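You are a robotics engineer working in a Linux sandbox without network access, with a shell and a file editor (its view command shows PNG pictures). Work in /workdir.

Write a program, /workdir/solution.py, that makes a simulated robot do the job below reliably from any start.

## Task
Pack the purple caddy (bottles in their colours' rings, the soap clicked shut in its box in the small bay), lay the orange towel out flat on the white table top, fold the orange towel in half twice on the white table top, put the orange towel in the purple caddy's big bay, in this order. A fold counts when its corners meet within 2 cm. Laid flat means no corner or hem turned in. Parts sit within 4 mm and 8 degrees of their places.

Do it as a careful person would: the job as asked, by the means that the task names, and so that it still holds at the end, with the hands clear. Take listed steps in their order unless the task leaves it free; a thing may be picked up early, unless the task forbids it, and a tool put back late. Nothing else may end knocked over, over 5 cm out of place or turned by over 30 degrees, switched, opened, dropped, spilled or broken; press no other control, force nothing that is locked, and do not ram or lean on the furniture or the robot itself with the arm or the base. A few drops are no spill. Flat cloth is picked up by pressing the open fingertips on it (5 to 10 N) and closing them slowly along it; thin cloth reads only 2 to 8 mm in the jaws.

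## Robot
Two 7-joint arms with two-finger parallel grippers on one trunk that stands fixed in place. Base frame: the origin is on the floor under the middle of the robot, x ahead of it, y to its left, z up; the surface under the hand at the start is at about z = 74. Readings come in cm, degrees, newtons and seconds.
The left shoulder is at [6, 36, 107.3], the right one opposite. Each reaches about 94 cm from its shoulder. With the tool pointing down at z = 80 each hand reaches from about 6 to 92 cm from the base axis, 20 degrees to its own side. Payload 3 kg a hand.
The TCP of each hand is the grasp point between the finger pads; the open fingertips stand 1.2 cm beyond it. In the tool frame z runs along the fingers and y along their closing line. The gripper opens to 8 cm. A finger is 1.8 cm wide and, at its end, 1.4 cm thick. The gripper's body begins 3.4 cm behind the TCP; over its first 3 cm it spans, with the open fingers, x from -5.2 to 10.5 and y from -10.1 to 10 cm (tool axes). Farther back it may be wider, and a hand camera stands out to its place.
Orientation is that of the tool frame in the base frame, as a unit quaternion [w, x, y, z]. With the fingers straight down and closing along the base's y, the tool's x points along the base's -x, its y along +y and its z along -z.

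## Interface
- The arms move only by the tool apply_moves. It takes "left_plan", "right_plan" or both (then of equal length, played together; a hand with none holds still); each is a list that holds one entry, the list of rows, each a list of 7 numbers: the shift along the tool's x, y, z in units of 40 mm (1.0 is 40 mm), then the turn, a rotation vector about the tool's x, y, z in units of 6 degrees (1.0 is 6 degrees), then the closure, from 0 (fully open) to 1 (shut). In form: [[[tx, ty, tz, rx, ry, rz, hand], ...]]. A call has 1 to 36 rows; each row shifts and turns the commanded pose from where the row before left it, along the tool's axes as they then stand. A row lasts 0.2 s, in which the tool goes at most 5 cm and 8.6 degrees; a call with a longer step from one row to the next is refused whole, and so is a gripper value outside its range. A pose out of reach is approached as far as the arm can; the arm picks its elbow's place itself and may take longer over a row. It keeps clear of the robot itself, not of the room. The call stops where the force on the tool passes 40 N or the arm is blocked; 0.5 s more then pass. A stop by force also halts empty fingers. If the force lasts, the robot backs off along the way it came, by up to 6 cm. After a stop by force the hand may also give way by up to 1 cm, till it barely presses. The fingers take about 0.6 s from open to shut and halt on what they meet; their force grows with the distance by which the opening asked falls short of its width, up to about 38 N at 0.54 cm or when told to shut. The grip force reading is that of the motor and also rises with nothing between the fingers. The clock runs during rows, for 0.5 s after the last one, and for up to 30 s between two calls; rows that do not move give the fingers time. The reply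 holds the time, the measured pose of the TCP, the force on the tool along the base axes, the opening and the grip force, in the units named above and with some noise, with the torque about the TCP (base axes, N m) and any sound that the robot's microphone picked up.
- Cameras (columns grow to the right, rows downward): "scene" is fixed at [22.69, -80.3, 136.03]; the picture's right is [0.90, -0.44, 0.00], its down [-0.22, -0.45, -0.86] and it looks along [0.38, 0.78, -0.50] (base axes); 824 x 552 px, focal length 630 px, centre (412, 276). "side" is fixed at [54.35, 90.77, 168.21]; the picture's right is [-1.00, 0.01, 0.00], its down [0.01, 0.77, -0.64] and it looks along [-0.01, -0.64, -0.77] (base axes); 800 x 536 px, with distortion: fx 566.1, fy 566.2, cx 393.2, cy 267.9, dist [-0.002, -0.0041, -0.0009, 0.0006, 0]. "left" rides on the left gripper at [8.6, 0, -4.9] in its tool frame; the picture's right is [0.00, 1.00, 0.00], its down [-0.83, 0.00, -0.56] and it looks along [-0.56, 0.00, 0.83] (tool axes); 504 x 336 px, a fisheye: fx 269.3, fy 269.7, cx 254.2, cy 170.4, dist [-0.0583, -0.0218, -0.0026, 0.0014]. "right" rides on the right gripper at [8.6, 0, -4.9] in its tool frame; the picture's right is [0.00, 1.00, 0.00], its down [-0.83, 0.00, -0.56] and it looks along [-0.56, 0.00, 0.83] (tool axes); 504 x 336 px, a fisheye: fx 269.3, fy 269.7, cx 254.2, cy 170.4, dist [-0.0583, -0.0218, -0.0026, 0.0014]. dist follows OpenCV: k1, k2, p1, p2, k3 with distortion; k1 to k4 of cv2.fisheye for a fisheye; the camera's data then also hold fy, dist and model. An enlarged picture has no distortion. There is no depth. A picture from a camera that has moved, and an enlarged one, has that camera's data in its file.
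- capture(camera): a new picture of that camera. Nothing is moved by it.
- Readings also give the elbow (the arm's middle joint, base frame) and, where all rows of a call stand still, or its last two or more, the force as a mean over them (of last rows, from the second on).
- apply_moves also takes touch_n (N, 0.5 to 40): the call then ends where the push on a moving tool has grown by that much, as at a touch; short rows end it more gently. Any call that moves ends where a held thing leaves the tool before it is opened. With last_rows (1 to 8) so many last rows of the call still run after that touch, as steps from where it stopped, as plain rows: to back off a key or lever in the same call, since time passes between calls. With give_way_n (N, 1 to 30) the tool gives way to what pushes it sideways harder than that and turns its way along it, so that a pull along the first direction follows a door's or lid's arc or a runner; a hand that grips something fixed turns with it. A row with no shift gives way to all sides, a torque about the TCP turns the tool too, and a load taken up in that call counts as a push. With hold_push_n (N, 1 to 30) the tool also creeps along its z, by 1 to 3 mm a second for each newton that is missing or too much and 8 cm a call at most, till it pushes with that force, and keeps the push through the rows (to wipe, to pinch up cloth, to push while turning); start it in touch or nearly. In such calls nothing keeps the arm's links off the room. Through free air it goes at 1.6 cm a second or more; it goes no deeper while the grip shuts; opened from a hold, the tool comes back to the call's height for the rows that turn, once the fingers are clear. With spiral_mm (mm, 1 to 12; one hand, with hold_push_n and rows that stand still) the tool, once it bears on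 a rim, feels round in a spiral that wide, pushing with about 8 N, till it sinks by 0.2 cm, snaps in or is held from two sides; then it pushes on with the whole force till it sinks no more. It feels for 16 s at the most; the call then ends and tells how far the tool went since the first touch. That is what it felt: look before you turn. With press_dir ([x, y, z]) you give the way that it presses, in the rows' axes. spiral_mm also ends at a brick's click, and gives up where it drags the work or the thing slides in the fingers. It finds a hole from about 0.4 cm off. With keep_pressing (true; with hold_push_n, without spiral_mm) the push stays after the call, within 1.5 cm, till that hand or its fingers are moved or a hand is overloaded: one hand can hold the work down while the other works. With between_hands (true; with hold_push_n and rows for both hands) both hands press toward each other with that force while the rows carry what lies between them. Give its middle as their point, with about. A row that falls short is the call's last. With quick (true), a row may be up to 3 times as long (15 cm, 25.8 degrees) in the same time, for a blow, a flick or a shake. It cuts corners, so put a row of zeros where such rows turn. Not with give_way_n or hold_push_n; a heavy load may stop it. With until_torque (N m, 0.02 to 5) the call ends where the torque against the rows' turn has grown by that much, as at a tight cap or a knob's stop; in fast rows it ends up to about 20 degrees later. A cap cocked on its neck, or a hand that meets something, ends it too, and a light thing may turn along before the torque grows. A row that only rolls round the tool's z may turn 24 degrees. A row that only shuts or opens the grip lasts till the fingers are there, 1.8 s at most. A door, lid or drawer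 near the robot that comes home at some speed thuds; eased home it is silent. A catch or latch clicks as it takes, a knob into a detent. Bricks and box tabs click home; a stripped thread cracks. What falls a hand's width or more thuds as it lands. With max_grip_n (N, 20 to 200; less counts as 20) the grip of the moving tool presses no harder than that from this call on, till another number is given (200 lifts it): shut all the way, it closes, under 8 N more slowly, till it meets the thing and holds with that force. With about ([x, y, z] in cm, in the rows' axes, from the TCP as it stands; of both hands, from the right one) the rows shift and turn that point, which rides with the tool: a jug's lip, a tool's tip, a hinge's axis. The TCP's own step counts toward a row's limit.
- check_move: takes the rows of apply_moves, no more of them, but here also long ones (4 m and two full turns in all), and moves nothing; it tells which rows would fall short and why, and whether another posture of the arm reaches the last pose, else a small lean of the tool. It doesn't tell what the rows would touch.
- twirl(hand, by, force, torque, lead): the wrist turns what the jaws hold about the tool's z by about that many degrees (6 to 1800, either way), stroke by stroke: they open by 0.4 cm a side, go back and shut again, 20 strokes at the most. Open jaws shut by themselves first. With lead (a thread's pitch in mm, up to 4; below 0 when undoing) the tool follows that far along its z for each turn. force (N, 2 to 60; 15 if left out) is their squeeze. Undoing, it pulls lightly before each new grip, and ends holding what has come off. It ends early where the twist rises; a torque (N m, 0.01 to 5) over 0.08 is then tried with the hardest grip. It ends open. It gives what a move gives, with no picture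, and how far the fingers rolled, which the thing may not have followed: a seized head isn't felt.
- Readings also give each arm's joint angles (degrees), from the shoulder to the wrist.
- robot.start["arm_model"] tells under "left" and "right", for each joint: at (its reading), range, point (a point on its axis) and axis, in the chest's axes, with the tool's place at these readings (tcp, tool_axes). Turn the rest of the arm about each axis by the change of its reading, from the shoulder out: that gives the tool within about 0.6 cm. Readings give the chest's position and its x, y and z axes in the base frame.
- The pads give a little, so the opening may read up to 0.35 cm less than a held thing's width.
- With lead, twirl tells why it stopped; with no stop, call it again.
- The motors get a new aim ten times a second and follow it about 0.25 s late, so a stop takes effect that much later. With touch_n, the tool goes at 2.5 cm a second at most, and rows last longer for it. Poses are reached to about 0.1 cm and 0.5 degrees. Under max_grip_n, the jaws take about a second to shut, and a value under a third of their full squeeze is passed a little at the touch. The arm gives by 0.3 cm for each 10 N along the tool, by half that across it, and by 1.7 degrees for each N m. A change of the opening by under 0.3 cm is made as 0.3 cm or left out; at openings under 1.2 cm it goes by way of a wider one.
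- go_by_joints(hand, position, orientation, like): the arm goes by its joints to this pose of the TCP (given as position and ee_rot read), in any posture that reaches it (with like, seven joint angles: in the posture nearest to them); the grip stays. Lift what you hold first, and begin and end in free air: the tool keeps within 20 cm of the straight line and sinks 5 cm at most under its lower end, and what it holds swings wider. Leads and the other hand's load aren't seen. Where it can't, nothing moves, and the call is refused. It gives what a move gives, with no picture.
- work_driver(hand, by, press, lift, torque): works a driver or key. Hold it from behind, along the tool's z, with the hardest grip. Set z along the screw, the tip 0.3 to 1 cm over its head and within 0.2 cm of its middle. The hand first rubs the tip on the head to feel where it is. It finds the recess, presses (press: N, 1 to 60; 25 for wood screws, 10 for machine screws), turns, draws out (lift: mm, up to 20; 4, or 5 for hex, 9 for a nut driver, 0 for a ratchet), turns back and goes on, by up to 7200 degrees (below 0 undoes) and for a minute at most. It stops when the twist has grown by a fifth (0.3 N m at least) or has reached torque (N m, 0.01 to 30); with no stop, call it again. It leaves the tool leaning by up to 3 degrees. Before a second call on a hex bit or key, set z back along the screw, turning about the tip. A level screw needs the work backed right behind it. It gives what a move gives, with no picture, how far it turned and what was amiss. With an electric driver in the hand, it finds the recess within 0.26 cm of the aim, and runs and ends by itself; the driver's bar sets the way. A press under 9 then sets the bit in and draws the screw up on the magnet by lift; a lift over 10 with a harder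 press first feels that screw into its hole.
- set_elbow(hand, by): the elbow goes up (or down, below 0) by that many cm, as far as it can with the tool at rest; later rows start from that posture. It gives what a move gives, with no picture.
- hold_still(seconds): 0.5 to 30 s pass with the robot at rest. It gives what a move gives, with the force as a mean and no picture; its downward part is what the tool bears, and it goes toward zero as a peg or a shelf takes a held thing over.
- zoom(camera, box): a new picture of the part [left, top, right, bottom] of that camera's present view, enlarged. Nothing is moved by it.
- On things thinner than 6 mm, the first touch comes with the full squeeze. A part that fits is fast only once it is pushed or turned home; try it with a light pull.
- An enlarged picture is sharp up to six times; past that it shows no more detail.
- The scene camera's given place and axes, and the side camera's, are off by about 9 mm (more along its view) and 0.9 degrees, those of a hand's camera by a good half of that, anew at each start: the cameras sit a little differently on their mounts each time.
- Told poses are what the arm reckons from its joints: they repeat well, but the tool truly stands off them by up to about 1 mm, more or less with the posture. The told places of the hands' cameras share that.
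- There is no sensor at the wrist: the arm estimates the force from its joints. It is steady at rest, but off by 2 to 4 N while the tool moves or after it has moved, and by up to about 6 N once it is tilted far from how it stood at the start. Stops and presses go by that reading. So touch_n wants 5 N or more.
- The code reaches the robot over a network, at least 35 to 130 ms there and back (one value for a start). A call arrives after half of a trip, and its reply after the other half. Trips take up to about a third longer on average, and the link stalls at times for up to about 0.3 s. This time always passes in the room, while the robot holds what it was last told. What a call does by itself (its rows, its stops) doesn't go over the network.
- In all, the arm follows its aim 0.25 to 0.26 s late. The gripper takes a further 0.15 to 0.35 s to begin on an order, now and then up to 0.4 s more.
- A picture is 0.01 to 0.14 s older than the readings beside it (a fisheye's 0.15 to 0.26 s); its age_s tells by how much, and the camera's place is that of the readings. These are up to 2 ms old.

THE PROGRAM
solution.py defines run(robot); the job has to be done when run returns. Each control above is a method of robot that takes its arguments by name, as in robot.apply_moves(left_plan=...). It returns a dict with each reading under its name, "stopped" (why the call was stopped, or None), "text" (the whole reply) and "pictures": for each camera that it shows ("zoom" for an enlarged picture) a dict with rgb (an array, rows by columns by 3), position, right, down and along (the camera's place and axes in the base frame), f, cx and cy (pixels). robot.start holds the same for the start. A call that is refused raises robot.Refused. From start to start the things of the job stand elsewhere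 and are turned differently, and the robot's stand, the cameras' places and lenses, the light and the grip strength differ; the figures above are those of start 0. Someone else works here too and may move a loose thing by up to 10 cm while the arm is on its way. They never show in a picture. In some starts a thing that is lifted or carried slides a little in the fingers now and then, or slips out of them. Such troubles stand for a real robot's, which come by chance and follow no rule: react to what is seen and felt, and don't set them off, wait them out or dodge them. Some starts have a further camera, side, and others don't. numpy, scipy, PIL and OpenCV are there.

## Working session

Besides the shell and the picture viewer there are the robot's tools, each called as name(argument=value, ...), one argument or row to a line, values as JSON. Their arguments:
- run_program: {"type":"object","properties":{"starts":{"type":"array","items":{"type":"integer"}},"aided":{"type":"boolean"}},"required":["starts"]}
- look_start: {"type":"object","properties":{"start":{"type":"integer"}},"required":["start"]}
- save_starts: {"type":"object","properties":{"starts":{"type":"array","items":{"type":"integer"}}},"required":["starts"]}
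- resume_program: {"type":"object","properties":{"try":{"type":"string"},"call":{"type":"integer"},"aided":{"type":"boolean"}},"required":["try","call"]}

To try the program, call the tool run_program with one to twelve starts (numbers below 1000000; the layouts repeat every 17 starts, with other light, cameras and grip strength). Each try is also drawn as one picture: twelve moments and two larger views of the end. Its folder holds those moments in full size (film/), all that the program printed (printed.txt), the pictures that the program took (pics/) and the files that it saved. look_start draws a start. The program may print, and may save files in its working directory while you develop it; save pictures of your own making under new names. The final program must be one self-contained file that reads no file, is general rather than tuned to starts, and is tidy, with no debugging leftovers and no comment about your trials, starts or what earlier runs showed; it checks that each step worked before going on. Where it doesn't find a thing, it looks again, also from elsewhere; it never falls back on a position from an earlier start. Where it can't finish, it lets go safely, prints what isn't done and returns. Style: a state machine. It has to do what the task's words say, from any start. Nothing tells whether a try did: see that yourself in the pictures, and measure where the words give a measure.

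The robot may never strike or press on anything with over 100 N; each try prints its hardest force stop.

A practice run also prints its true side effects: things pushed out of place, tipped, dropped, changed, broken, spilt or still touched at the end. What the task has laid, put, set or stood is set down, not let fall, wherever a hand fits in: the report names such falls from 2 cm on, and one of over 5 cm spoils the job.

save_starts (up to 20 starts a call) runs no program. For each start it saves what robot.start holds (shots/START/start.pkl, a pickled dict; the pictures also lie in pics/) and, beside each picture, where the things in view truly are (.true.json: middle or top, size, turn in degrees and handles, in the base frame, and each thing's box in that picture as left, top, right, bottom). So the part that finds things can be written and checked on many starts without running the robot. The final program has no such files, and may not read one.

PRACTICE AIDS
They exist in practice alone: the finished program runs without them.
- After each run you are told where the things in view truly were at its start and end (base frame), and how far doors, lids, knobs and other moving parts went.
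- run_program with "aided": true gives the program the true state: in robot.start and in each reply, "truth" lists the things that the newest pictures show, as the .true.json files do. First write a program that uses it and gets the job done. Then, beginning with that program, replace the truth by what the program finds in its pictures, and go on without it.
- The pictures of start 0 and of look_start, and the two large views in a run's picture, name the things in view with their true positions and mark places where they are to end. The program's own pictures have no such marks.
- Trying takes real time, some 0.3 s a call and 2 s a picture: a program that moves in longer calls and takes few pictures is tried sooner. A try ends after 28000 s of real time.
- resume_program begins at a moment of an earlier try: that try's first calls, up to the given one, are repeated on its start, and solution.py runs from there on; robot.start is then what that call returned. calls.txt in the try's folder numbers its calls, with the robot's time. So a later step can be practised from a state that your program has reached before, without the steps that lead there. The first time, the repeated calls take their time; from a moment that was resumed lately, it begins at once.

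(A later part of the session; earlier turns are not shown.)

View /tmp/scene0.png

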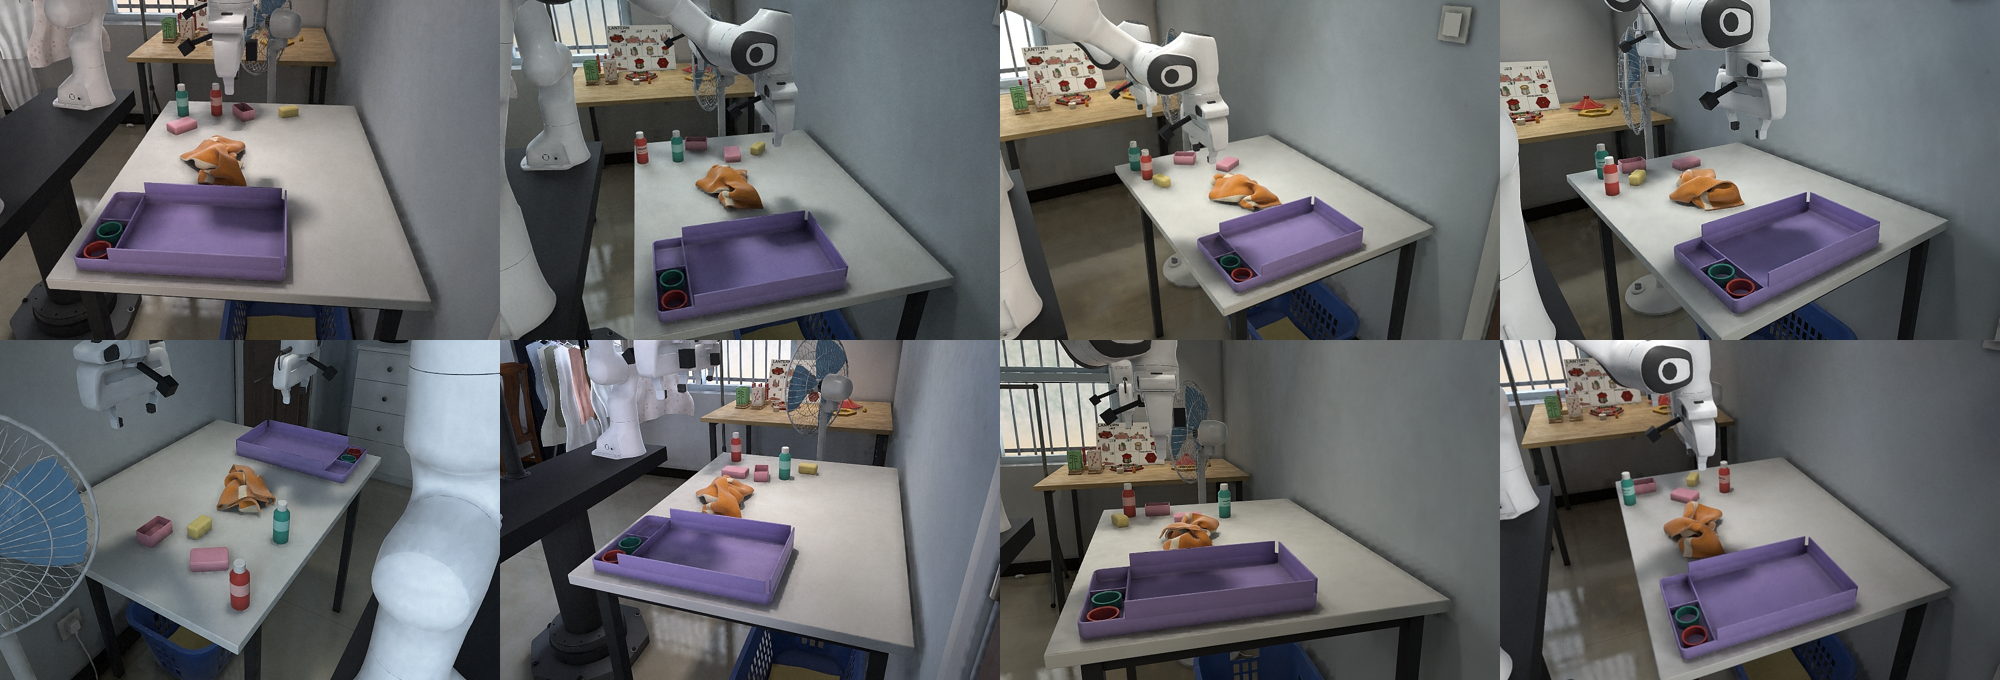

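View /tmp/scene1.png

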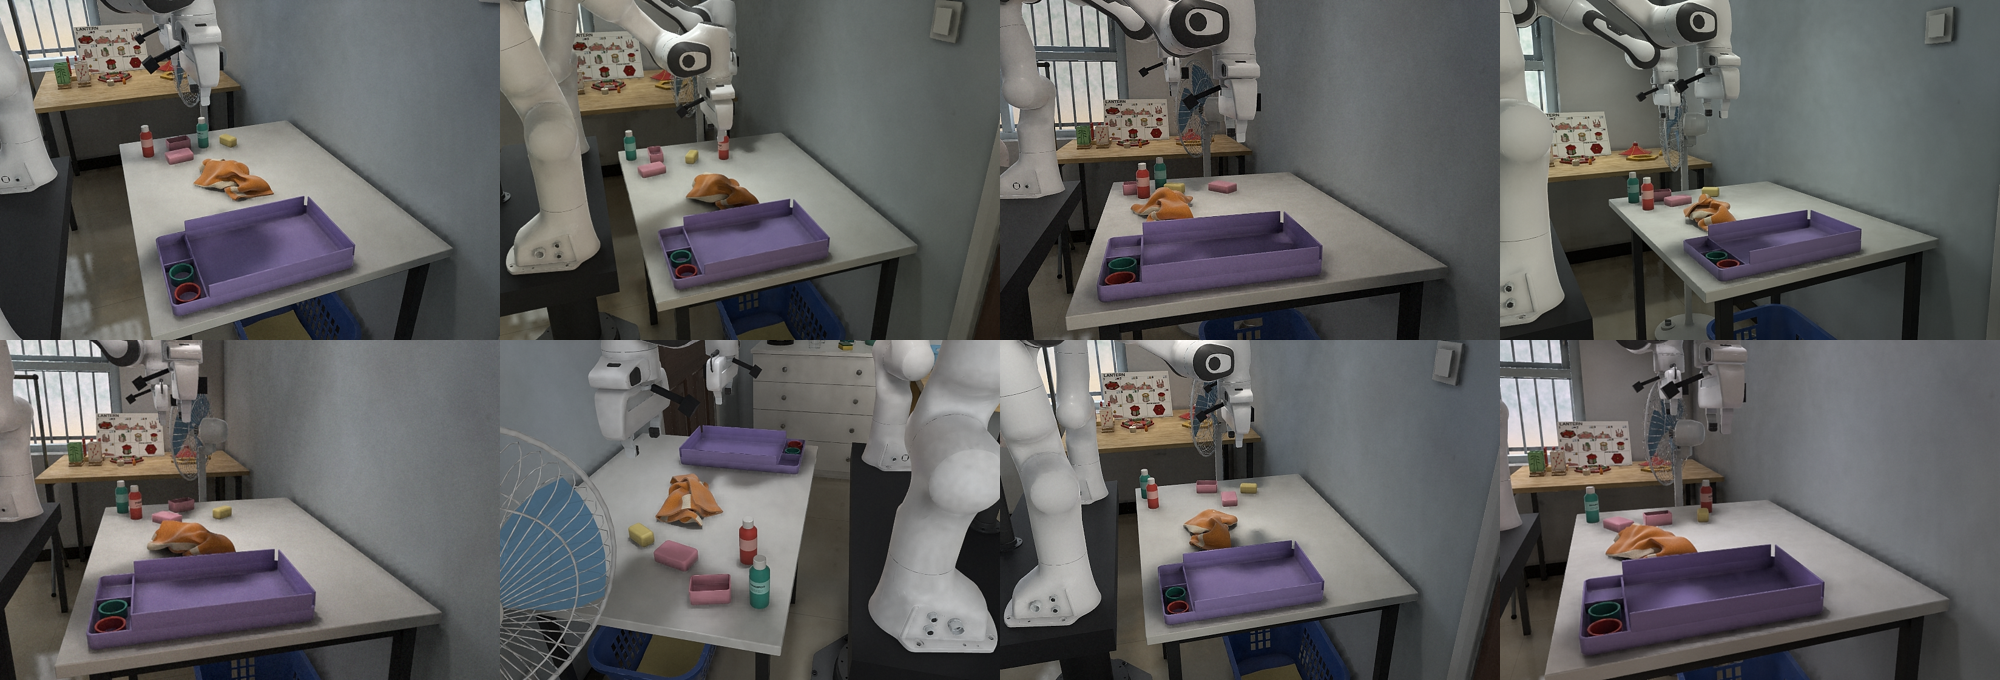

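View /tmp/side0.png

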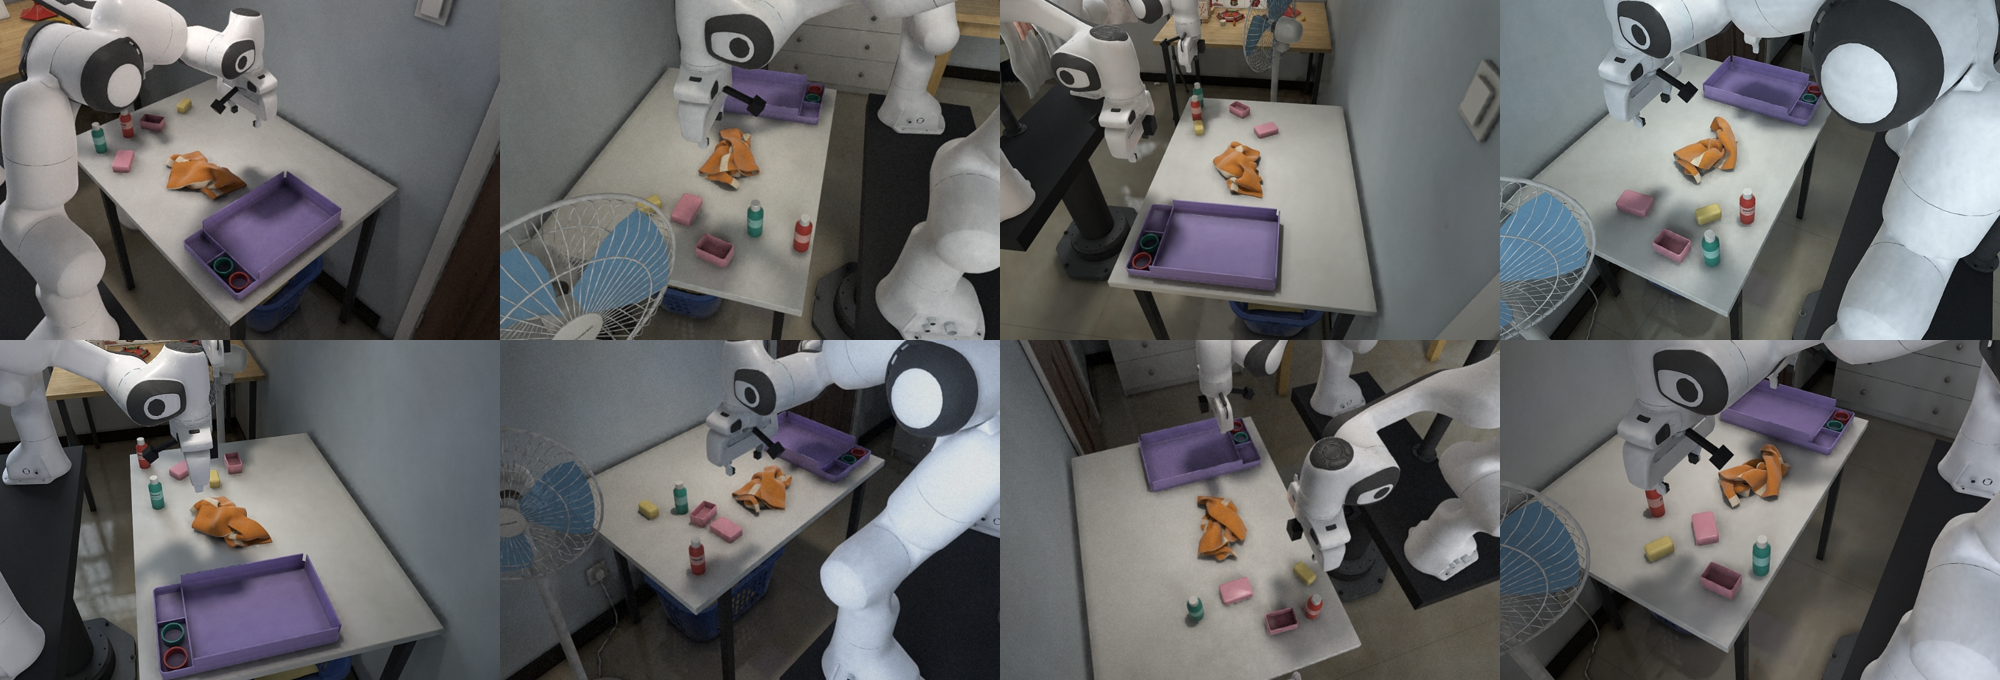

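```bash
mkdir -p /workdir/dev && cd /workdir && cat > dev/base0.py <<'E'
import numpy as np, cv2, time, os, pickle
from scipy.spatial.transform import Rotation as Rot

def quat_R(q):
    return Rot.from_quat([q[1], q[2], q[3], q[0]]).as_matrix()

DOWN = np.diag([-1.0, 1.0, -1.0])
def Rz(a): return Rot.from_euler('z', a, degrees=True).as_matrix()
def Ry(a): return Rot.from_euler('y', a, degrees=True).as_matrix()
def Rx(a): return Rot.from_euler('x', a, degrees=True).as_matrix()
def down(yaw=0, pitch=0, roll=0): return Rz(yaw) @ Rx(roll) @ Ry(pitch) @ DOWN

class B:
    def __init__(s, robot):
        s.r = robot; s.last = robot.start
        s.grip = {h: (0.0 if robot.start[h+'_gripper_width'] > 7.5 else 1.0) for h in ('left', 'right')}
        s.n = 0
    def pose(s, h): return np.array(s.last[h+'_position'], float), quat_R(s.last[h+'_ee_rot'])
    def rows(s, h, p, R, n):
        p0, R0 = s.pose(h)
        rv = Rot.from_matrix(R0.T @ R).as_rotvec()
        out = []
        for i in range(n):
            Ri = R0 @ Rot.from_rotvec(rv*i/n).as_matrix()
            out.append([*(Ri.T @ (p-p0)/n/4), *(np.degrees(rv)/n/6), s.grip[h]])
        return [[float(x) for x in r] for r in out]
    def go(s, step=4.0, turn=8.0, **k):
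        goals = {h: k.pop(h) for h in ('left', 'right') if h in k}
        n = 1
        for h, (p, R) in list(goals.items()):
            p0, R0 = s.pose(h)
            R = R0 if R is None else R
            goals[h] = (np.array(p, float), R)
            n = max(n, int(np.ceil(np.linalg.norm(p-p0)/step)), int(np.ceil(np.degrees(Rot.from_matrix(R0.T@R).magnitude())/turn)))
        plans = {h: s.rows(h, p, R, n) for h, (p, R) in goals.items()}
        for i in range(0, n, 36):
            t = time.time()
            s.last = s.r.apply_moves(**{h+'_plan': [pl[i:i+36]] for h, pl in plans.items()}, **k)
            print('go', n, 'dt %.1f' % (time.time()-t), s.last['time_s'], s.last['stopped'], [(h, s.last[h+'_position'], s.last[h+'_force'], s.last[h+'_gripper_width']) for h in goals], list(s.last.get('pictures', {})))
            if s.last['stopped']: break
        return s.last
    def hand(s, h, c, n=1, **k):
        s.grip[h] = c
        s.last = s.r.apply_moves(**{h+'_plan': [[[0]*6+[c]]*n]}, **k)
        print('hand', h, c, s.last['time_s'], s.last[h+'_gripper_width'], s.last[h+'_gripper_force'], s.last[h+'_position'], s.last[h+'_force'])
        return s.last
    def cap(s, cam, box=None):
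        t = time.time()
        r = s.r.capture(camera=cam) if box is None else s.r.zoom(camera=cam, box=box)
        p = r['pictures'][cam if box is None else 'zoom']
        print('cap', cam, box, 'dt %.1f' % (time.time()-t), r.get('time_s'), {k: (v.shape if k == 'rgb' else v) for k, v in p.items() if k in('rgb','f','cx','cy')})
        if 'truth' in r: s.truth = {t['name']: t for t in r['truth']}
        return p
E
cat dev/base0.py - > solution.py <<'E'

def run(robot):
    b = B(robot)
    print(os.getcwd(), os.listdir('.'))
    print(robot.start.keys())
    T = {t['name']: t for t in robot.start['truth']}
    print(T.keys())
    tw = np.array(T['orange towel']['centre']); cd = np.array(T['bath caddy']['centre'])
    bx = np.array(T['soap box']['centre']); lid = np.array(T['soap box lid']['centre'])
    r = b.go(left=([bx[0], bx[1], 86], down(0)), right=([cd[0]-12, cd[1], 90], down(0)))
    print(r['text'])
    b.cap('left'); b.cap('left', [152, 90, 352, 240]); b.cap('right'); b.cap('right', [102, 40, 402, 260]); b.cap('right',[0,0,504,336])
    b.go(left=([lid[0], lid[1], 86], down(0)), right=([tw[0]+3, tw[1], 100], down(0, 20)))
    b.cap('left', [152, 90, 352, 240]); b.cap('right'); b.cap('right', [102, 40, 402, 260])
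    b.cap('scene', [280, 240, 480, 350])
    print(robot.check_move(right_plan=[[[0,20,0,0,0,0,0]]]))
E
```

```text
(no output)
```

run_program(
  starts=[0],
  aided=true,
)

```text
start 0: the program ran to its end; ended at 7 s after 12 calls; force stops 0; side effects: none; picture: runs/002_start0/film.png
truly, at the start (base frame, cm): soap box middle [48.9, 44.8, 75.8], turned 101.0 degrees; soap bar middle [59.1, 49.7, 75.7], turned 12.0 degrees; shampoo bottle middle [39.5, 53.9, 79.5], turned -143.0 degrees; rinse bottle middle [40.2, 32.2, 79.5], turned 154.0 degrees; soap box lid middle [60.2, 36.6, 75.3], turned 179.0 degrees; orange towel middle [62.9, 10.8, 76.5], its own corners [[58.4, 23.5, 75.6], [63.6, 11.7, 74.3], [70.8, -1.9, 74.3], [59.1, 18.1, 79.2]], 24% lying open; white table top top [68.5, 12.5, 74.0], turned -90.0 degrees; purple caddy's big bay top [61.4, -20.0, 74.5], turned -90.0 degrees; bath caddy middle [58.0, -20.0, 76.9], turned -90.0 degrees
truly, at the end (base frame, cm): soap box middle [48.9, 44.8, 75.8], turned 101.0 degrees; soap bar middle [59.1, 49.7, 75.7], turned 12.0 degrees; shampoo bottle middle [39.5, 53.9, 79.5], turned -143.0 degrees; rinse bottle middle [40.2, 32.2, 79.5], turned 154.0 degrees; soap box lid middle [60.2, 36.6, 75.3], turned 179.0 degrees; orange towel middle [62.9, 10.8, 76.5], its own corners [[58.4, 23.5, 75.6], [63.6, 11.7, 74.3], [70.8, -1.9, 74.3], [59.1, 18.1, 79.2]], 24% lying open; white table top top [68.5, 12.5, 74.0], turned -90.0 degrees; purple caddy's big bay top [61.4, -20.0, 74.5], turned -90.0 degrees; bath caddy middle [58.0, -20.0, 76.9], turned -90.0 degrees
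truly, parts that move: floor fan vanes turns from 0 (shut) to 180 (open) degrees: 0 at the start, 0 to 0 on the way, 0 at the end
258.0, 'cy': 266.3, 'rgb': (504, 504, 3)}
cap right None dt 1.0 None {'f': 269.3, 'cx': 254.2, 'cy': 170.4, 'rgb': (336, 504, 3)}
cap right [102, 40, 402, 260] dt 0.8 None {'f': 343.8, 'cx': 257.1, 'cy': 291.9, 'rgb': (504, 504, 3)}
cap right [0, 0, 504, 336] dt 0.8 None {'f': 117.5, 'cx': 251.8, 'cy': 251.8, 'rgb': (504, 504, 3)}
go 10 dt 2.7 5.9 None [('left', [60.12, 36.54, 86.04], [1.4, -1.3, 1.2], 8.0), ('right', [64.61, 8.66, 99.22], [-0.5, 0.3, 1.4], 8.0)] []
cap left [152, 90, 352, 240] dt 0.9 None {'f': 615.7, 'cx': 258.0, 'cy': 266.3, 'rgb': (504, 504, 3)}
cap right None dt 0.8 None {'f': 269.3, 'cx': 254.2, 'cy': 170.4, 'rgb': (336, 504, 3)}
cap right [102, 40, 402, 260] dt 0.8 None {'f': 343.8, 'cx': 257.1, 'cy': 291.9, 'rgb': (504, 504, 3)}
cap scene [280, 240, 480, 350] dt 0.7 None {'f': 2594.4, 'cx': 543.8, 'cy': 197.7, 'rgb': (552, 824, 3)}
{'stopped': None, 'text': 'right hand would fall short: row 1 (row 1: the arm is stretched; short by 79.8 cm and 0.0 degrees; no clear posture reaches the last pose from here)', 'right hand would fall short': 'row 1 (row 1: the arm is stretched; short by 79.8 cm and 0.0 degrees; no clear posture reaches the last pose from here)', 'truth': [{'name': 'soap box', 'centre': [48.9, 44.8, 75.8], 'size': [8.2, 5.0, 3.6], 'yaw': 101.0, 'tilt': 0, 'foot_top_z': [74.0, 77.6]}, {'name': 'soap bar', 'centre': [59.1, 49.7, 75.7], 'size': [6.6, 3.6, 3.4], 'yaw': 12.0, 'tilt': 0, 'foot_top_z': [74.0, 77.4]}, {'name': 'shampoo bottle', 'centre': [39.5, 53.9, 79.5], 'size': [4.0, 4.0, 11.0], 'yaw': -143.0, 'tilt': 0, 'foot_top_z': [74.0, 85.0]}, {'name': 'rinse bottle', 'centre': [40.2, 32.2, 79.5], 'size':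 [4.0, 4.0, 11.0], 'yaw': 154.0, 'tilt': 0, 'foot_top_z': [74.0, 85.0]}, {'name': 'soap box lid', 'centre': [60.2, 36.6, 75.3], 'size': [8.9, 5.7, 2.6], 'yaw': 179.0, 'tilt': 0, 'foot_top_z': [74.0, 76.6]}, {'name': 'orange towel', 'centre': [62.9, 10.8, 76.5], 'corners': [[58.4, 23.5, 75.6], [58.0, 0.0, 75.3], [70.8, -1.9, 74.3], [70.5, 19.2, 75.9]], 'top_z': 82.3, 'own_corners': [[58.4, 23.5, 75.6], [63.6, 11.7, 74.3], [70.8, -1.9, 74.3], [59.1, 18.1, 79.2]], 'lies_open': 0.24}, {'name': 'white table top', 'top': [68.5, 12.5, 74.0], 'size': [92.0, 69.0], 'yaw': -90.0}, {'name': "purple caddy's big bay", 'top': [61.4, -20.0, 74.5], 'size': [22.2, 32.4], 'yaw': -90.0}, {'name': 'bath caddy', 'centre': [58.0, -20.0, 76.9], 'size': [23.0, 40.0, 5.8], 'yaw': -90.0, 'tilt': 0, 'foot_top_z': [74.0, 79.8]}], 'pictures': {}}
```

```bash
cd /workdir; ls -R runs/002_start0 | head -70; cut -c1-260 runs/002_start0/printed.txt | head -40; cat runs/002_start0/calls.txt | cut -c1-200
```

```text
runs/002_start0:
calls.txt
film
film.png
pics
printed.txt
solution.py

runs/002_start0/film:
00_0s.png
01_0s.png
02_0s.png
03_6s.png
04_6s.png
05_6s.png
06_6s.png
07_6s.png
08_6s.png
09_7s.png
10_7s.png
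11_7s.png

runs/002_start0/pics:
000_left.json
000_left.png
000_right.json
000_right.png
000_scene.json
000_scene.png
000_side.json
000_side.png
002_left.json
002_left.png
003_zoom.json
003_zoom.png
004_right.json
004_right.png
005_zoom.json
005_zoom.png
006_zoom.json
006_zoom.png
009_zoom.json
009_zoom.png
010_right.json
010_right.png
011_zoom.json
011_zoom.png
012_zoom.json
012_zoom.png
/workdir/runs/002_start0 ['.link', 'solution.py', 'printed.txt', 'pics']
dict_keys(['stopped', 'text', 'time_s', 'left_position', 'left_ee_rot', 'left_force', 'left_ft_torque', 'left_gripper_width', 'left_gripper_force', 'left_joint angles', 'left_elbow', 'right_position', 'right_ee_rot', 'right_force', 'right_ft_torque', 'right_gr
dict_keys(['soap box', 'soap bar', 'shampoo bottle', 'rinse bottle', 'soap box lid', 'orange towel', 'white table top', "purple caddy's big bay", 'bath caddy'])
go 7 dt 1.5 2.2 None [('left', [48.95, 44.79, 85.96], [0.9, -1.4, 0.9], 8.0), ('right', [45.91, -20.01, 90.05], [-0.2, 2.4, -0.1], 8.0)] []
time_s: 2.2
left_position: [48.95, 44.79, 85.96]
left_ee_rot: [-0.001, -0.001, 1.0, 0.0]
left_force: [0.9, -1.4, 0.9]
left_ft_torque: [0.17, 0.08, -0.02]
left_gripper_width: 8.0
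left_gripper_force: 0.0
left_joint angles: [-15.9, 5.6, 4.2, 149.3, -1.0, 25.1, -10.8]
left_elbow: [17.0, 38.5, 137.91]
right_position: [45.91, -20.01, 90.05]
right_ee_rot: [0.001, 0.0, 1.0, 0.001]
right_force: [-0.2, 2.4, -0.1]
right_ft_torque: [-0.37, 0.01, 0.01]
right_gripper_width: 8.0
right_gripper_force: 0.1
right_joint angles: [23.1, -2.1, -1.3, 150.6, 0.0, 31.4, 21.8]
right_elbow: [12.59, -33.4, 139.22]
left joints allow a turn about the tool's z of: [200.0, -130.0]
right joints allow a turn about the tool's z of: [90.0, -230.0]
chest position: [0.02, 0.0, 107.3]
chest axes: [[1.0, -0.0002, -0.0001], [0.0002, 1.0, 0.0], [0.0001, 0.0, 1.0]]
cap left None dt 0.9 None {'f': 269.3, 'cx': 254.2, 'cy': 170.4, 'rgb': (336, 504, 3)}
cap left [152, 90, 352, 240] dt 0.9 None {'f': 615.7, 'cx': 258.0, 'cy': 266.3, 'rgb': (504, 504, 3)}
cap right None dt 1.0 None {'f': 269.3, 'cx': 254.2, 'cy': 170.4, 'rgb': (336, 504, 3)}
cap right [102, 40, 402, 260] dt 0.8 None {'f': 343.8, 'cx': 257.1, 'cy': 291.9, 'rgb': (504, 504, 3)}
cap right [0, 0, 504, 336] dt 0.8 None {'f': 117.5, 'cx': 251.8, 'cy': 251.8, 'rgb': (504, 504, 3)}
go 10 dt 2.7 5.9 None [('left', [60.12, 36.54, 86.04], [1.4, -1.3, 1.2], 8.0), ('right', [64.61, 8.66, 99.22], [-0.5, 0.3, 1.4], 8.0)] []
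cap left [152, 90, 352, 240] dt 0.9 None {'f': 615.7, 'cx': 258.0, 'cy': 266.3, 'rgb': (504, 504, 3)}
cap right None dt 0.8 None {'f': 269.3, 'cx': 254.2, 'cy': 170.4, 'rgb': (336, 504, 3)}
cap right [102, 40, 402, 260] dt 0.8 None {'f': 343.8, 'cx': 257.1, 'cy': 291.9, 'rgb': (504, 504, 3)}
cap scene [280, 240, 480, 350] dt 0.7 None {'f': 2594.4, 'cx': 543.8, 'cy': 197.7, 'rgb': (552, 824, 3)}
{'stopped': None, 'text': 'right hand would fall short: row 1 (row 1: the arm is stretched; short by 79.8 cm and 0.0 degrees; no clear posture reaches the last pose from here)', 'right hand would fall short': 'row 1 (row 1: the arm is stretched; short by 79.8 
1 2.2 s apply_moves
2 2.3 s capture
3 2.4 s zoom
4 2.5 s capture
5 2.6 s zoom
6 2.7 s zoom
7 5.9 s apply_moves
8 6.0 s zoom
9 6.2 s capture
10 6.3 s zoom
11 6.4 s zoom
12 6.5 s check_move
```

```bash
cd /workdir; cat > mont.py <<'E'
import sys
from PIL import Image, ImageDraw
out=sys.argv[1]; cols=int(sys.argv[2]); w=int(sys.argv[3]); fs=sys.argv[4:]
ims=[Image.open(f).convert('RGB') for f in fs]
ims=[i.resize((w,int(i.height*w/i.width)),Image.LANCZOS) for i in ims]
rows=[ims[i:i+cols] for i in range(0,len(ims),cols)]
H=sum(max(i.height for i in r) for r in rows)
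W=Image.new('RGB',(cols*w,H)); y=0;k=0
for r in rows:
    for c,i in enumerate(r):
        W.paste(i,(c*w,y)); d=ImageDraw.Draw(W); t=fs[k].split('/')[-1][:-4]; d.rectangle([c*w,y,c*w+6*len(t)+4,y+12],fill='black'); d.text((c*w+2,y),t,fill='yellow');k+=1
    y+=max(i.height for i in r)
W.save(out)
E
P=runs/002_start0/pics; python3 mont.py /tmp/m.png 3 504 $P/002_left.png $P/004_right.png $P/012_zoom.png $P/003_zoom.png $P/005_zoom.png $P/011_zoom.png; cat $P/003_zoom.json $P/002_left.json
```

```text
{"position": [40.31, 44.83, 90.86], "right": [-0.0021, 1.0, -0.0], "down": [0.8273, 0.0017, 0.5618], "along": [0.5618, 0.0012, -0.8273], "f": 615.7, "cx": 258.0, "cy": 266.3, "age_s": 0.225}{"position": [40.31, 44.83, 90.86], "right": [-0.002, 1.0, -0.0], "down": [0.8275, 0.0017, 0.5615], "along": [0.5615, 0.0011, -0.8275], "f": 269.3, "cx": 254.2, "cy": 170.4, "fy": 269.7, "dist": [-0.0583, -0.0218, -0.0026, 0.0014], "model": "fisheye", "age_s": 0.215}
```

View /tmp/m.png

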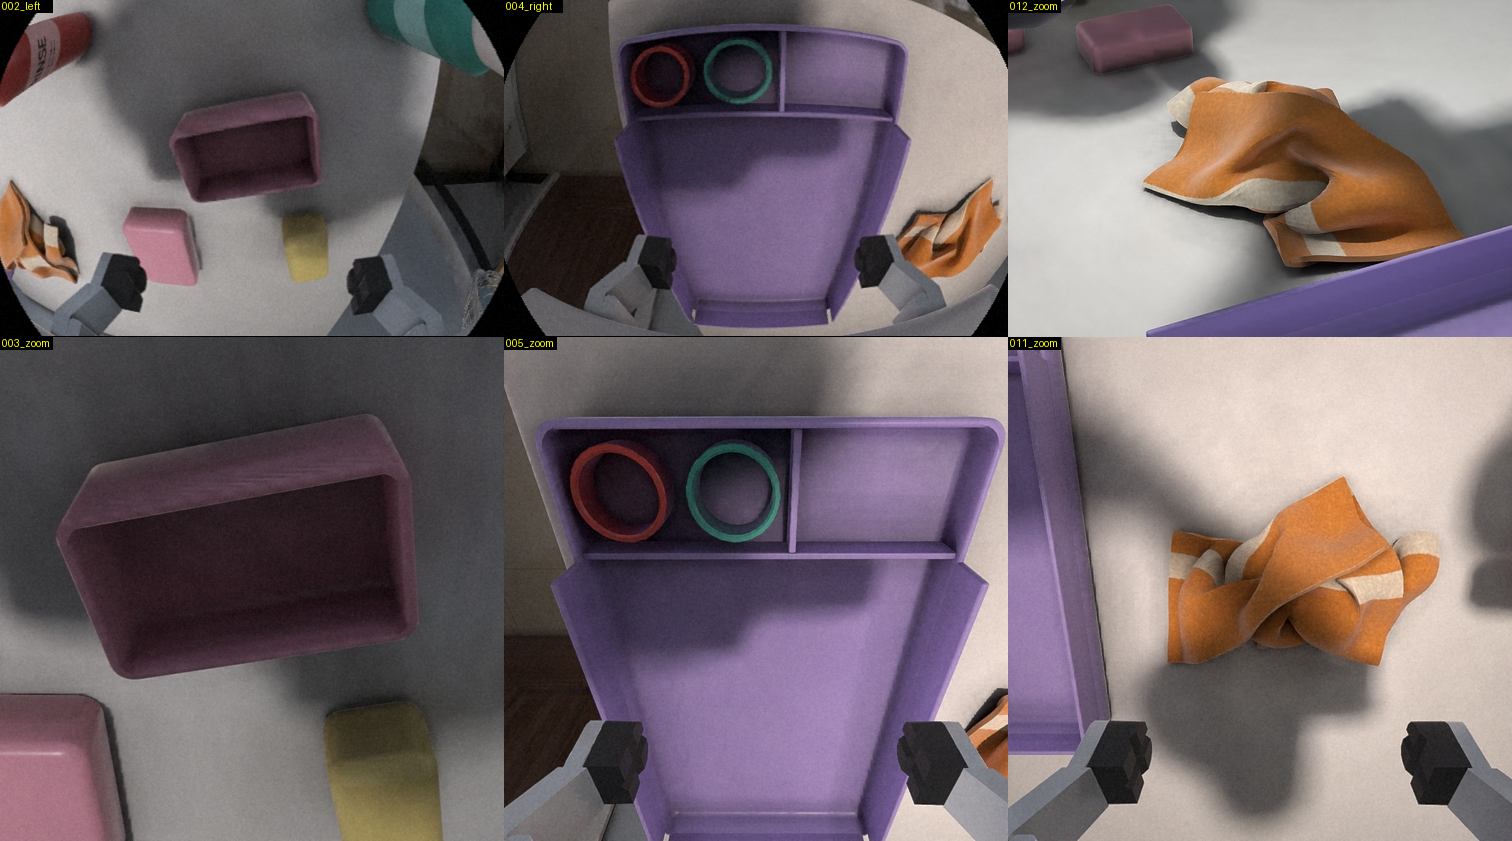

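```bash
cd /workdir && cat dev/base0.py - > solution.py <<'E'

def run(robot):
    b = B(robot)
    T = {t['name']: t for t in robot.start['truth']}
    def tw():
        t = b.truth.get('orange towel'); print('TOWEL', t)
        return t
    c = np.array(T['orange towel']['own_corners'][0])
    b.go(left=([c[0]+1.5, c[1]-2, 88], down(0)), right=([45, -25, 103], down(0)))
    b.hand('left', 0.4)
    b.cap('left')
    b.go(left=([c[0]+1.5, c[1]-2, 78], down(0)))
    b.go(left=([c[0]+1.5, c[1]-2, 74.5], down(0)), step=0.5, touch_n=6)
    b.cap('left')
    r = robot.apply_moves(left_plan=[[[0]*6+[float(g)] for g in np.linspace(0.4, 1, 10)] + [[0]*6+[1]]*3], hold_push_n=7); b.last = r; b.grip['left'] = 1.0
    print(r['text'])
    b.cap('left')
    b.go(left=([c[0]+1.5, c[1]-2, 85], down(0)), step=2)
    b.cap('left'); b.cap('scene'); tw()
    b.go(left=([55, 12, 110], down(0)), step=3)
    b.cap('scene'); tw()
    b.go(left=([50, 12, 136], down(0, -30)), step=3)
    robot.hold_still(seconds=1.5)
    b.cap('scene'); tw(); b.cap('side'); b.cap('left')
    b.go(left=([50, 12, 136], down(0, -60)), step=3)
    b.cap('scene'); tw();
    b.go(left=([50, 35, 85], down(0, 0)), step=3)
    b.cap('scene'); tw();
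E
```

```text
(no output)
```

run_program(
  starts=[0],
  aided=true,
)

```text
start 0: the program ran to its end; ended at 31 s after 22 calls; force stops 0; side effects: bc towel is still touched; picture: runs/003_start0/film.png
truly, at the start (base frame, cm): soap box middle [48.9, 44.8, 75.8], turned 101.0 degrees; soap bar middle [59.1, 49.7, 75.7], turned 12.0 degrees; shampoo bottle middle [39.5, 53.9, 79.5], turned -143.0 degrees; rinse bottle middle [40.2, 32.2, 79.5], turned 154.0 degrees; soap box lid middle [60.2, 36.6, 75.3], turned 179.0 degrees; orange towel middle [62.9, 10.8, 76.5], its own corners [[58.4, 23.5, 75.6], [63.6, 11.7, 74.3], [70.8, -1.9, 74.3], [59.1, 18.1, 79.2]], 24% lying open; white table top top [68.5, 12.5, 74.0], turned -90.0 degrees; purple caddy's big bay top [61.4, -20.0, 74.5], turned -90.0 degrees; bath caddy middle [58.0, -20.0, 76.9], turned -90.0 degrees
truly, at the end (base frame, cm): soap box middle [48.9, 44.8, 75.8], turned 101.0 degrees; soap bar middle [59.1, 49.7, 75.7], turned 12.0 degrees; shampoo bottle middle [39.5, 53.9, 79.5], turned -143.0 degrees; rinse bottle middle [40.2, 32.2, 79.5], turned 154.0 degrees; soap box lid middle [60.2, 36.6, 75.3], turned 179.0 degrees; orange towel middle [54.1, 27.0, 76.8], its own corners [[48.6, 35.1, 85.2], [47.3, 28.2, 74.3], [54.8, 11.4, 74.4], [63.0, 23.0, 74.3]], 24% lying open; white table top top [68.5, 12.5, 74.0], turned -90.0 degrees; purple caddy's big bay top [61.4, -20.0, 74.5], turned -90.0 degrees; bath caddy middle [58.0, -20.0, 76.9], turned -90.0 degrees
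], [0.3, -1.1, -0.4], 0.45)] []
cap left None dt 1.0 None {'f': 269.3, 'cx': 254.2, 'cy': 170.4, 'rgb': (336, 504, 3)}
cap scene None dt 1.1 None {'f': 629.7, 'cx': 412.0, 'cy': 276.0, 'rgb': (552, 824, 3)}
TOWEL {'name': 'orange towel', 'centre': [62.6, 12.1, 77.4], 'corners': [[52.0, 15.7, 74.3], [57.9, 0.1, 75.3], [71.0, -1.2, 74.3], [68.2, 22.7, 80.9]], 'top_z': 85.5, 'own_corners': [[58.5, 21.7, 85.0], [63.3, 12.7, 74.4], [71.0, -1.2, 74.3], [58.2, 19.2, 79.0]], 'lies_open': 0.24}
go 10 dt 6.5 20.1 None [('left', [54.93, 11.78, 109.94], [1.9, 0.6, -0.5], 0.45)] []
cap scene None dt 1.2 None {'f': 629.7, 'cx': 412.0, 'cy': 276.0, 'rgb': (552, 824, 3)}
TOWEL {'name': 'orange towel', 'centre': [58.0, 9.7, 88.2], 'corners': [[47.2, 9.6, 74.7], [61.9, 2.3, 75.4], [70.1, 7.8, 75.5], [57.1, 17.3, 84.7]], 'top_z': 110.7, 'own_corners': [[53.6, 11.8, 110.2], [52.7, 12.5, 87.9], [70.1, 7.8, 75.5], [47.2, 9.6, 74.7]], 'lies_open': 0.15}
go 9 dt 6.3 22.6 None [('left', [50.01, 11.91, 135.93], [0.4, -1.9, 0.1], 0.45)] []
cap scene None dt 1.3 None {'f': 629.7, 'cx': 412.0, 'cy': 276.0, 'rgb': (552, 824, 3)}
TOWEL {'name': 'orange towel', 'centre': [53.5, 11.4, 114.2], 'corners': [[47.3, 15.0, 115.9], [52.1, 3.2, 95.7], [63.0, 9.3, 99.6], [54.7, 18.8, 113.6]], 'top_z': 137.4, 'own_corners': [[48.8, 12.0, 135.6], [47.3, 15.0, 115.9], [54.7, 5.1, 89.0], [63.0, 9.3, 99.6]], 'lies_open': 0.09}
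cap side None dt 1.7 None {'f': 566.1, 'cx': 393.2, 'cy': 267.9, 'rgb': (536, 800, 3)}
cap left None dt 1.2 None {'f': 269.3, 'cx': 254.2, 'cy': 170.4, 'rgb': (336, 504, 3)}
go 4 dt 3.2 26.7 None [('left', [50.04, 11.96, 136.11], [-1.6, -0.7, -1.7], 0.45)] []
cap scene None dt 1.1 None {'f': 629.7, 'cx': 412.0, 'cy': 276.0, 'rgb': (552, 824, 3)}
TOWEL {'name': 'orange towel', 'centre': [53.5, 11.8, 115.8], 'corners': [[47.7, 14.6, 118.8], [51.6, 3.9, 97.2], [63.8, 11.2, 101.5], [55.0, 18.8, 115.2]], 'top_z': 138.6, 'own_corners': [[49.1, 12.0, 135.1], [47.9, 15.5, 117.4], [54.4, 6.0, 90.5], [63.8, 11.2, 101.5]], 'lies_open': 0.09}
go 19 dt 10.4 31.3 None [('left', [49.85, 34.95, 84.97], [-0.6, 0.0, 0.5], 0.45)] []
cap scene None dt 1.0 None {'f': 629.7, 'cx': 412.0, 'cy': 276.0, 'rgb': (552, 824, 3)}
TOWEL {'name': 'orange towel', 'centre': [54.1, 27.0, 76.8], 'corners': [[47.7, 34.8, 84.3], [51.3, 9.9, 74.9], [54.8, 11.4, 74.4], [60.7, 36.7, 78.1]], 'top_z': 85.8, 'own_corners': [[48.6, 35.1, 85.2], [47.3, 28.2, 74.3], [54.8, 11.4, 74.4], [63.0, 23.0, 74.3]], 'lies_open': 0.24}
```

```bash
cd /workdir; P=runs/003_start0/pics; grep -v -e '^cap' -e TOWEL runs/003_start0/printed.txt | cut -c1-200 | head -30; python3 mont.py /tmp/m.png 4 480 $(ls $P/*.png | grep -v 000_)
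```

```text
go 9 dt 1.4 2.5 None [('left', [59.84, 21.49, 88.05], [0.8, 0.1, 0.2], 8.0), ('right', [44.94, -24.99, 103.04], [0.9, 1.6, 0.2], 8.0)] []
hand left 0.4 3.7 4.8 0.0 [59.83, 21.45, 88.04] [0.7, -0.6, -0.1]
go 3 dt 1.3 5.0 None [('left', [59.97, 21.47, 78.06], [2.1, -0.6, 2.2], 4.8)] []
go 8 dt 3.5 6.8 stopped in row 6 (left hand): the force on the tool changed by as much as was asked; the commanded pose now lies on the row's line, as far along as the tool got [('left', [60.04, 21.47
time_s: 15.5
left_position: [60.05, 21.39, 76.21]
left_ee_rot: [0.003, 0.002, 1.0, -0.002]
left_force: [-1.0, -1.8, 7.0]
left_mean force: [0.0, -1.28, 6.55]
left_ft_torque: [-0.14, 0.01, -0.05]
left_gripper_width: 0.45
left_gripper_force: 37.6
left_joint angles: [2.4, 34.6, 11.2, 122.7, -15.5, 23.7, 25.7]
left_elbow: [30.49, 33.39, 128.69]
right_position: [44.96, -24.99, 103.02]
right_ee_rot: [0.0, -0.001, 1.0, 0.0]
right_force: [-0.7, 0.4, 1.3]
right_mean force: [-0.94, 0.75, 1.45]
right_ft_torque: [-0.13, -0.13, -0.03]
right_gripper_width: 8.0
right_gripper_force: 0.0
right_joint angles: [20.7, -22.1, -4.8, 148.1, -2.3, 53.9, 17.5]
right_elbow: [2.29, -38.19, 139.68]
left joints allow a turn about the tool's z of: [260.0, -140.0]
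chest position: [-0.0, 0.0, 107.3]
chest axes: [[1.0, 0.0, 0.0001], [0.0, 1.0, 0.0001], [-0.0001, -0.0001, 1.0]]
go 5 dt 3.7 17.2 None [('left', [59.83, 21.6, 84.72], [0.3, -1.1, -0.4], 0.45)] []
go 10 dt 6.5 20.1 None [('left', [54.93, 11.78, 109.94], [1.9, 0.6, -0.5], 0.45)] []
go 9 dt 6.3 22.6 None [('left', [50.01, 11.91, 135.93], [0.4, -1.9, 0.1], 0.45)] []
go 4 dt 3.2 26.7 None [('left', [50.04, 11.96, 136.11], [-1.6, -0.7, -1.7], 0.45)] []
```

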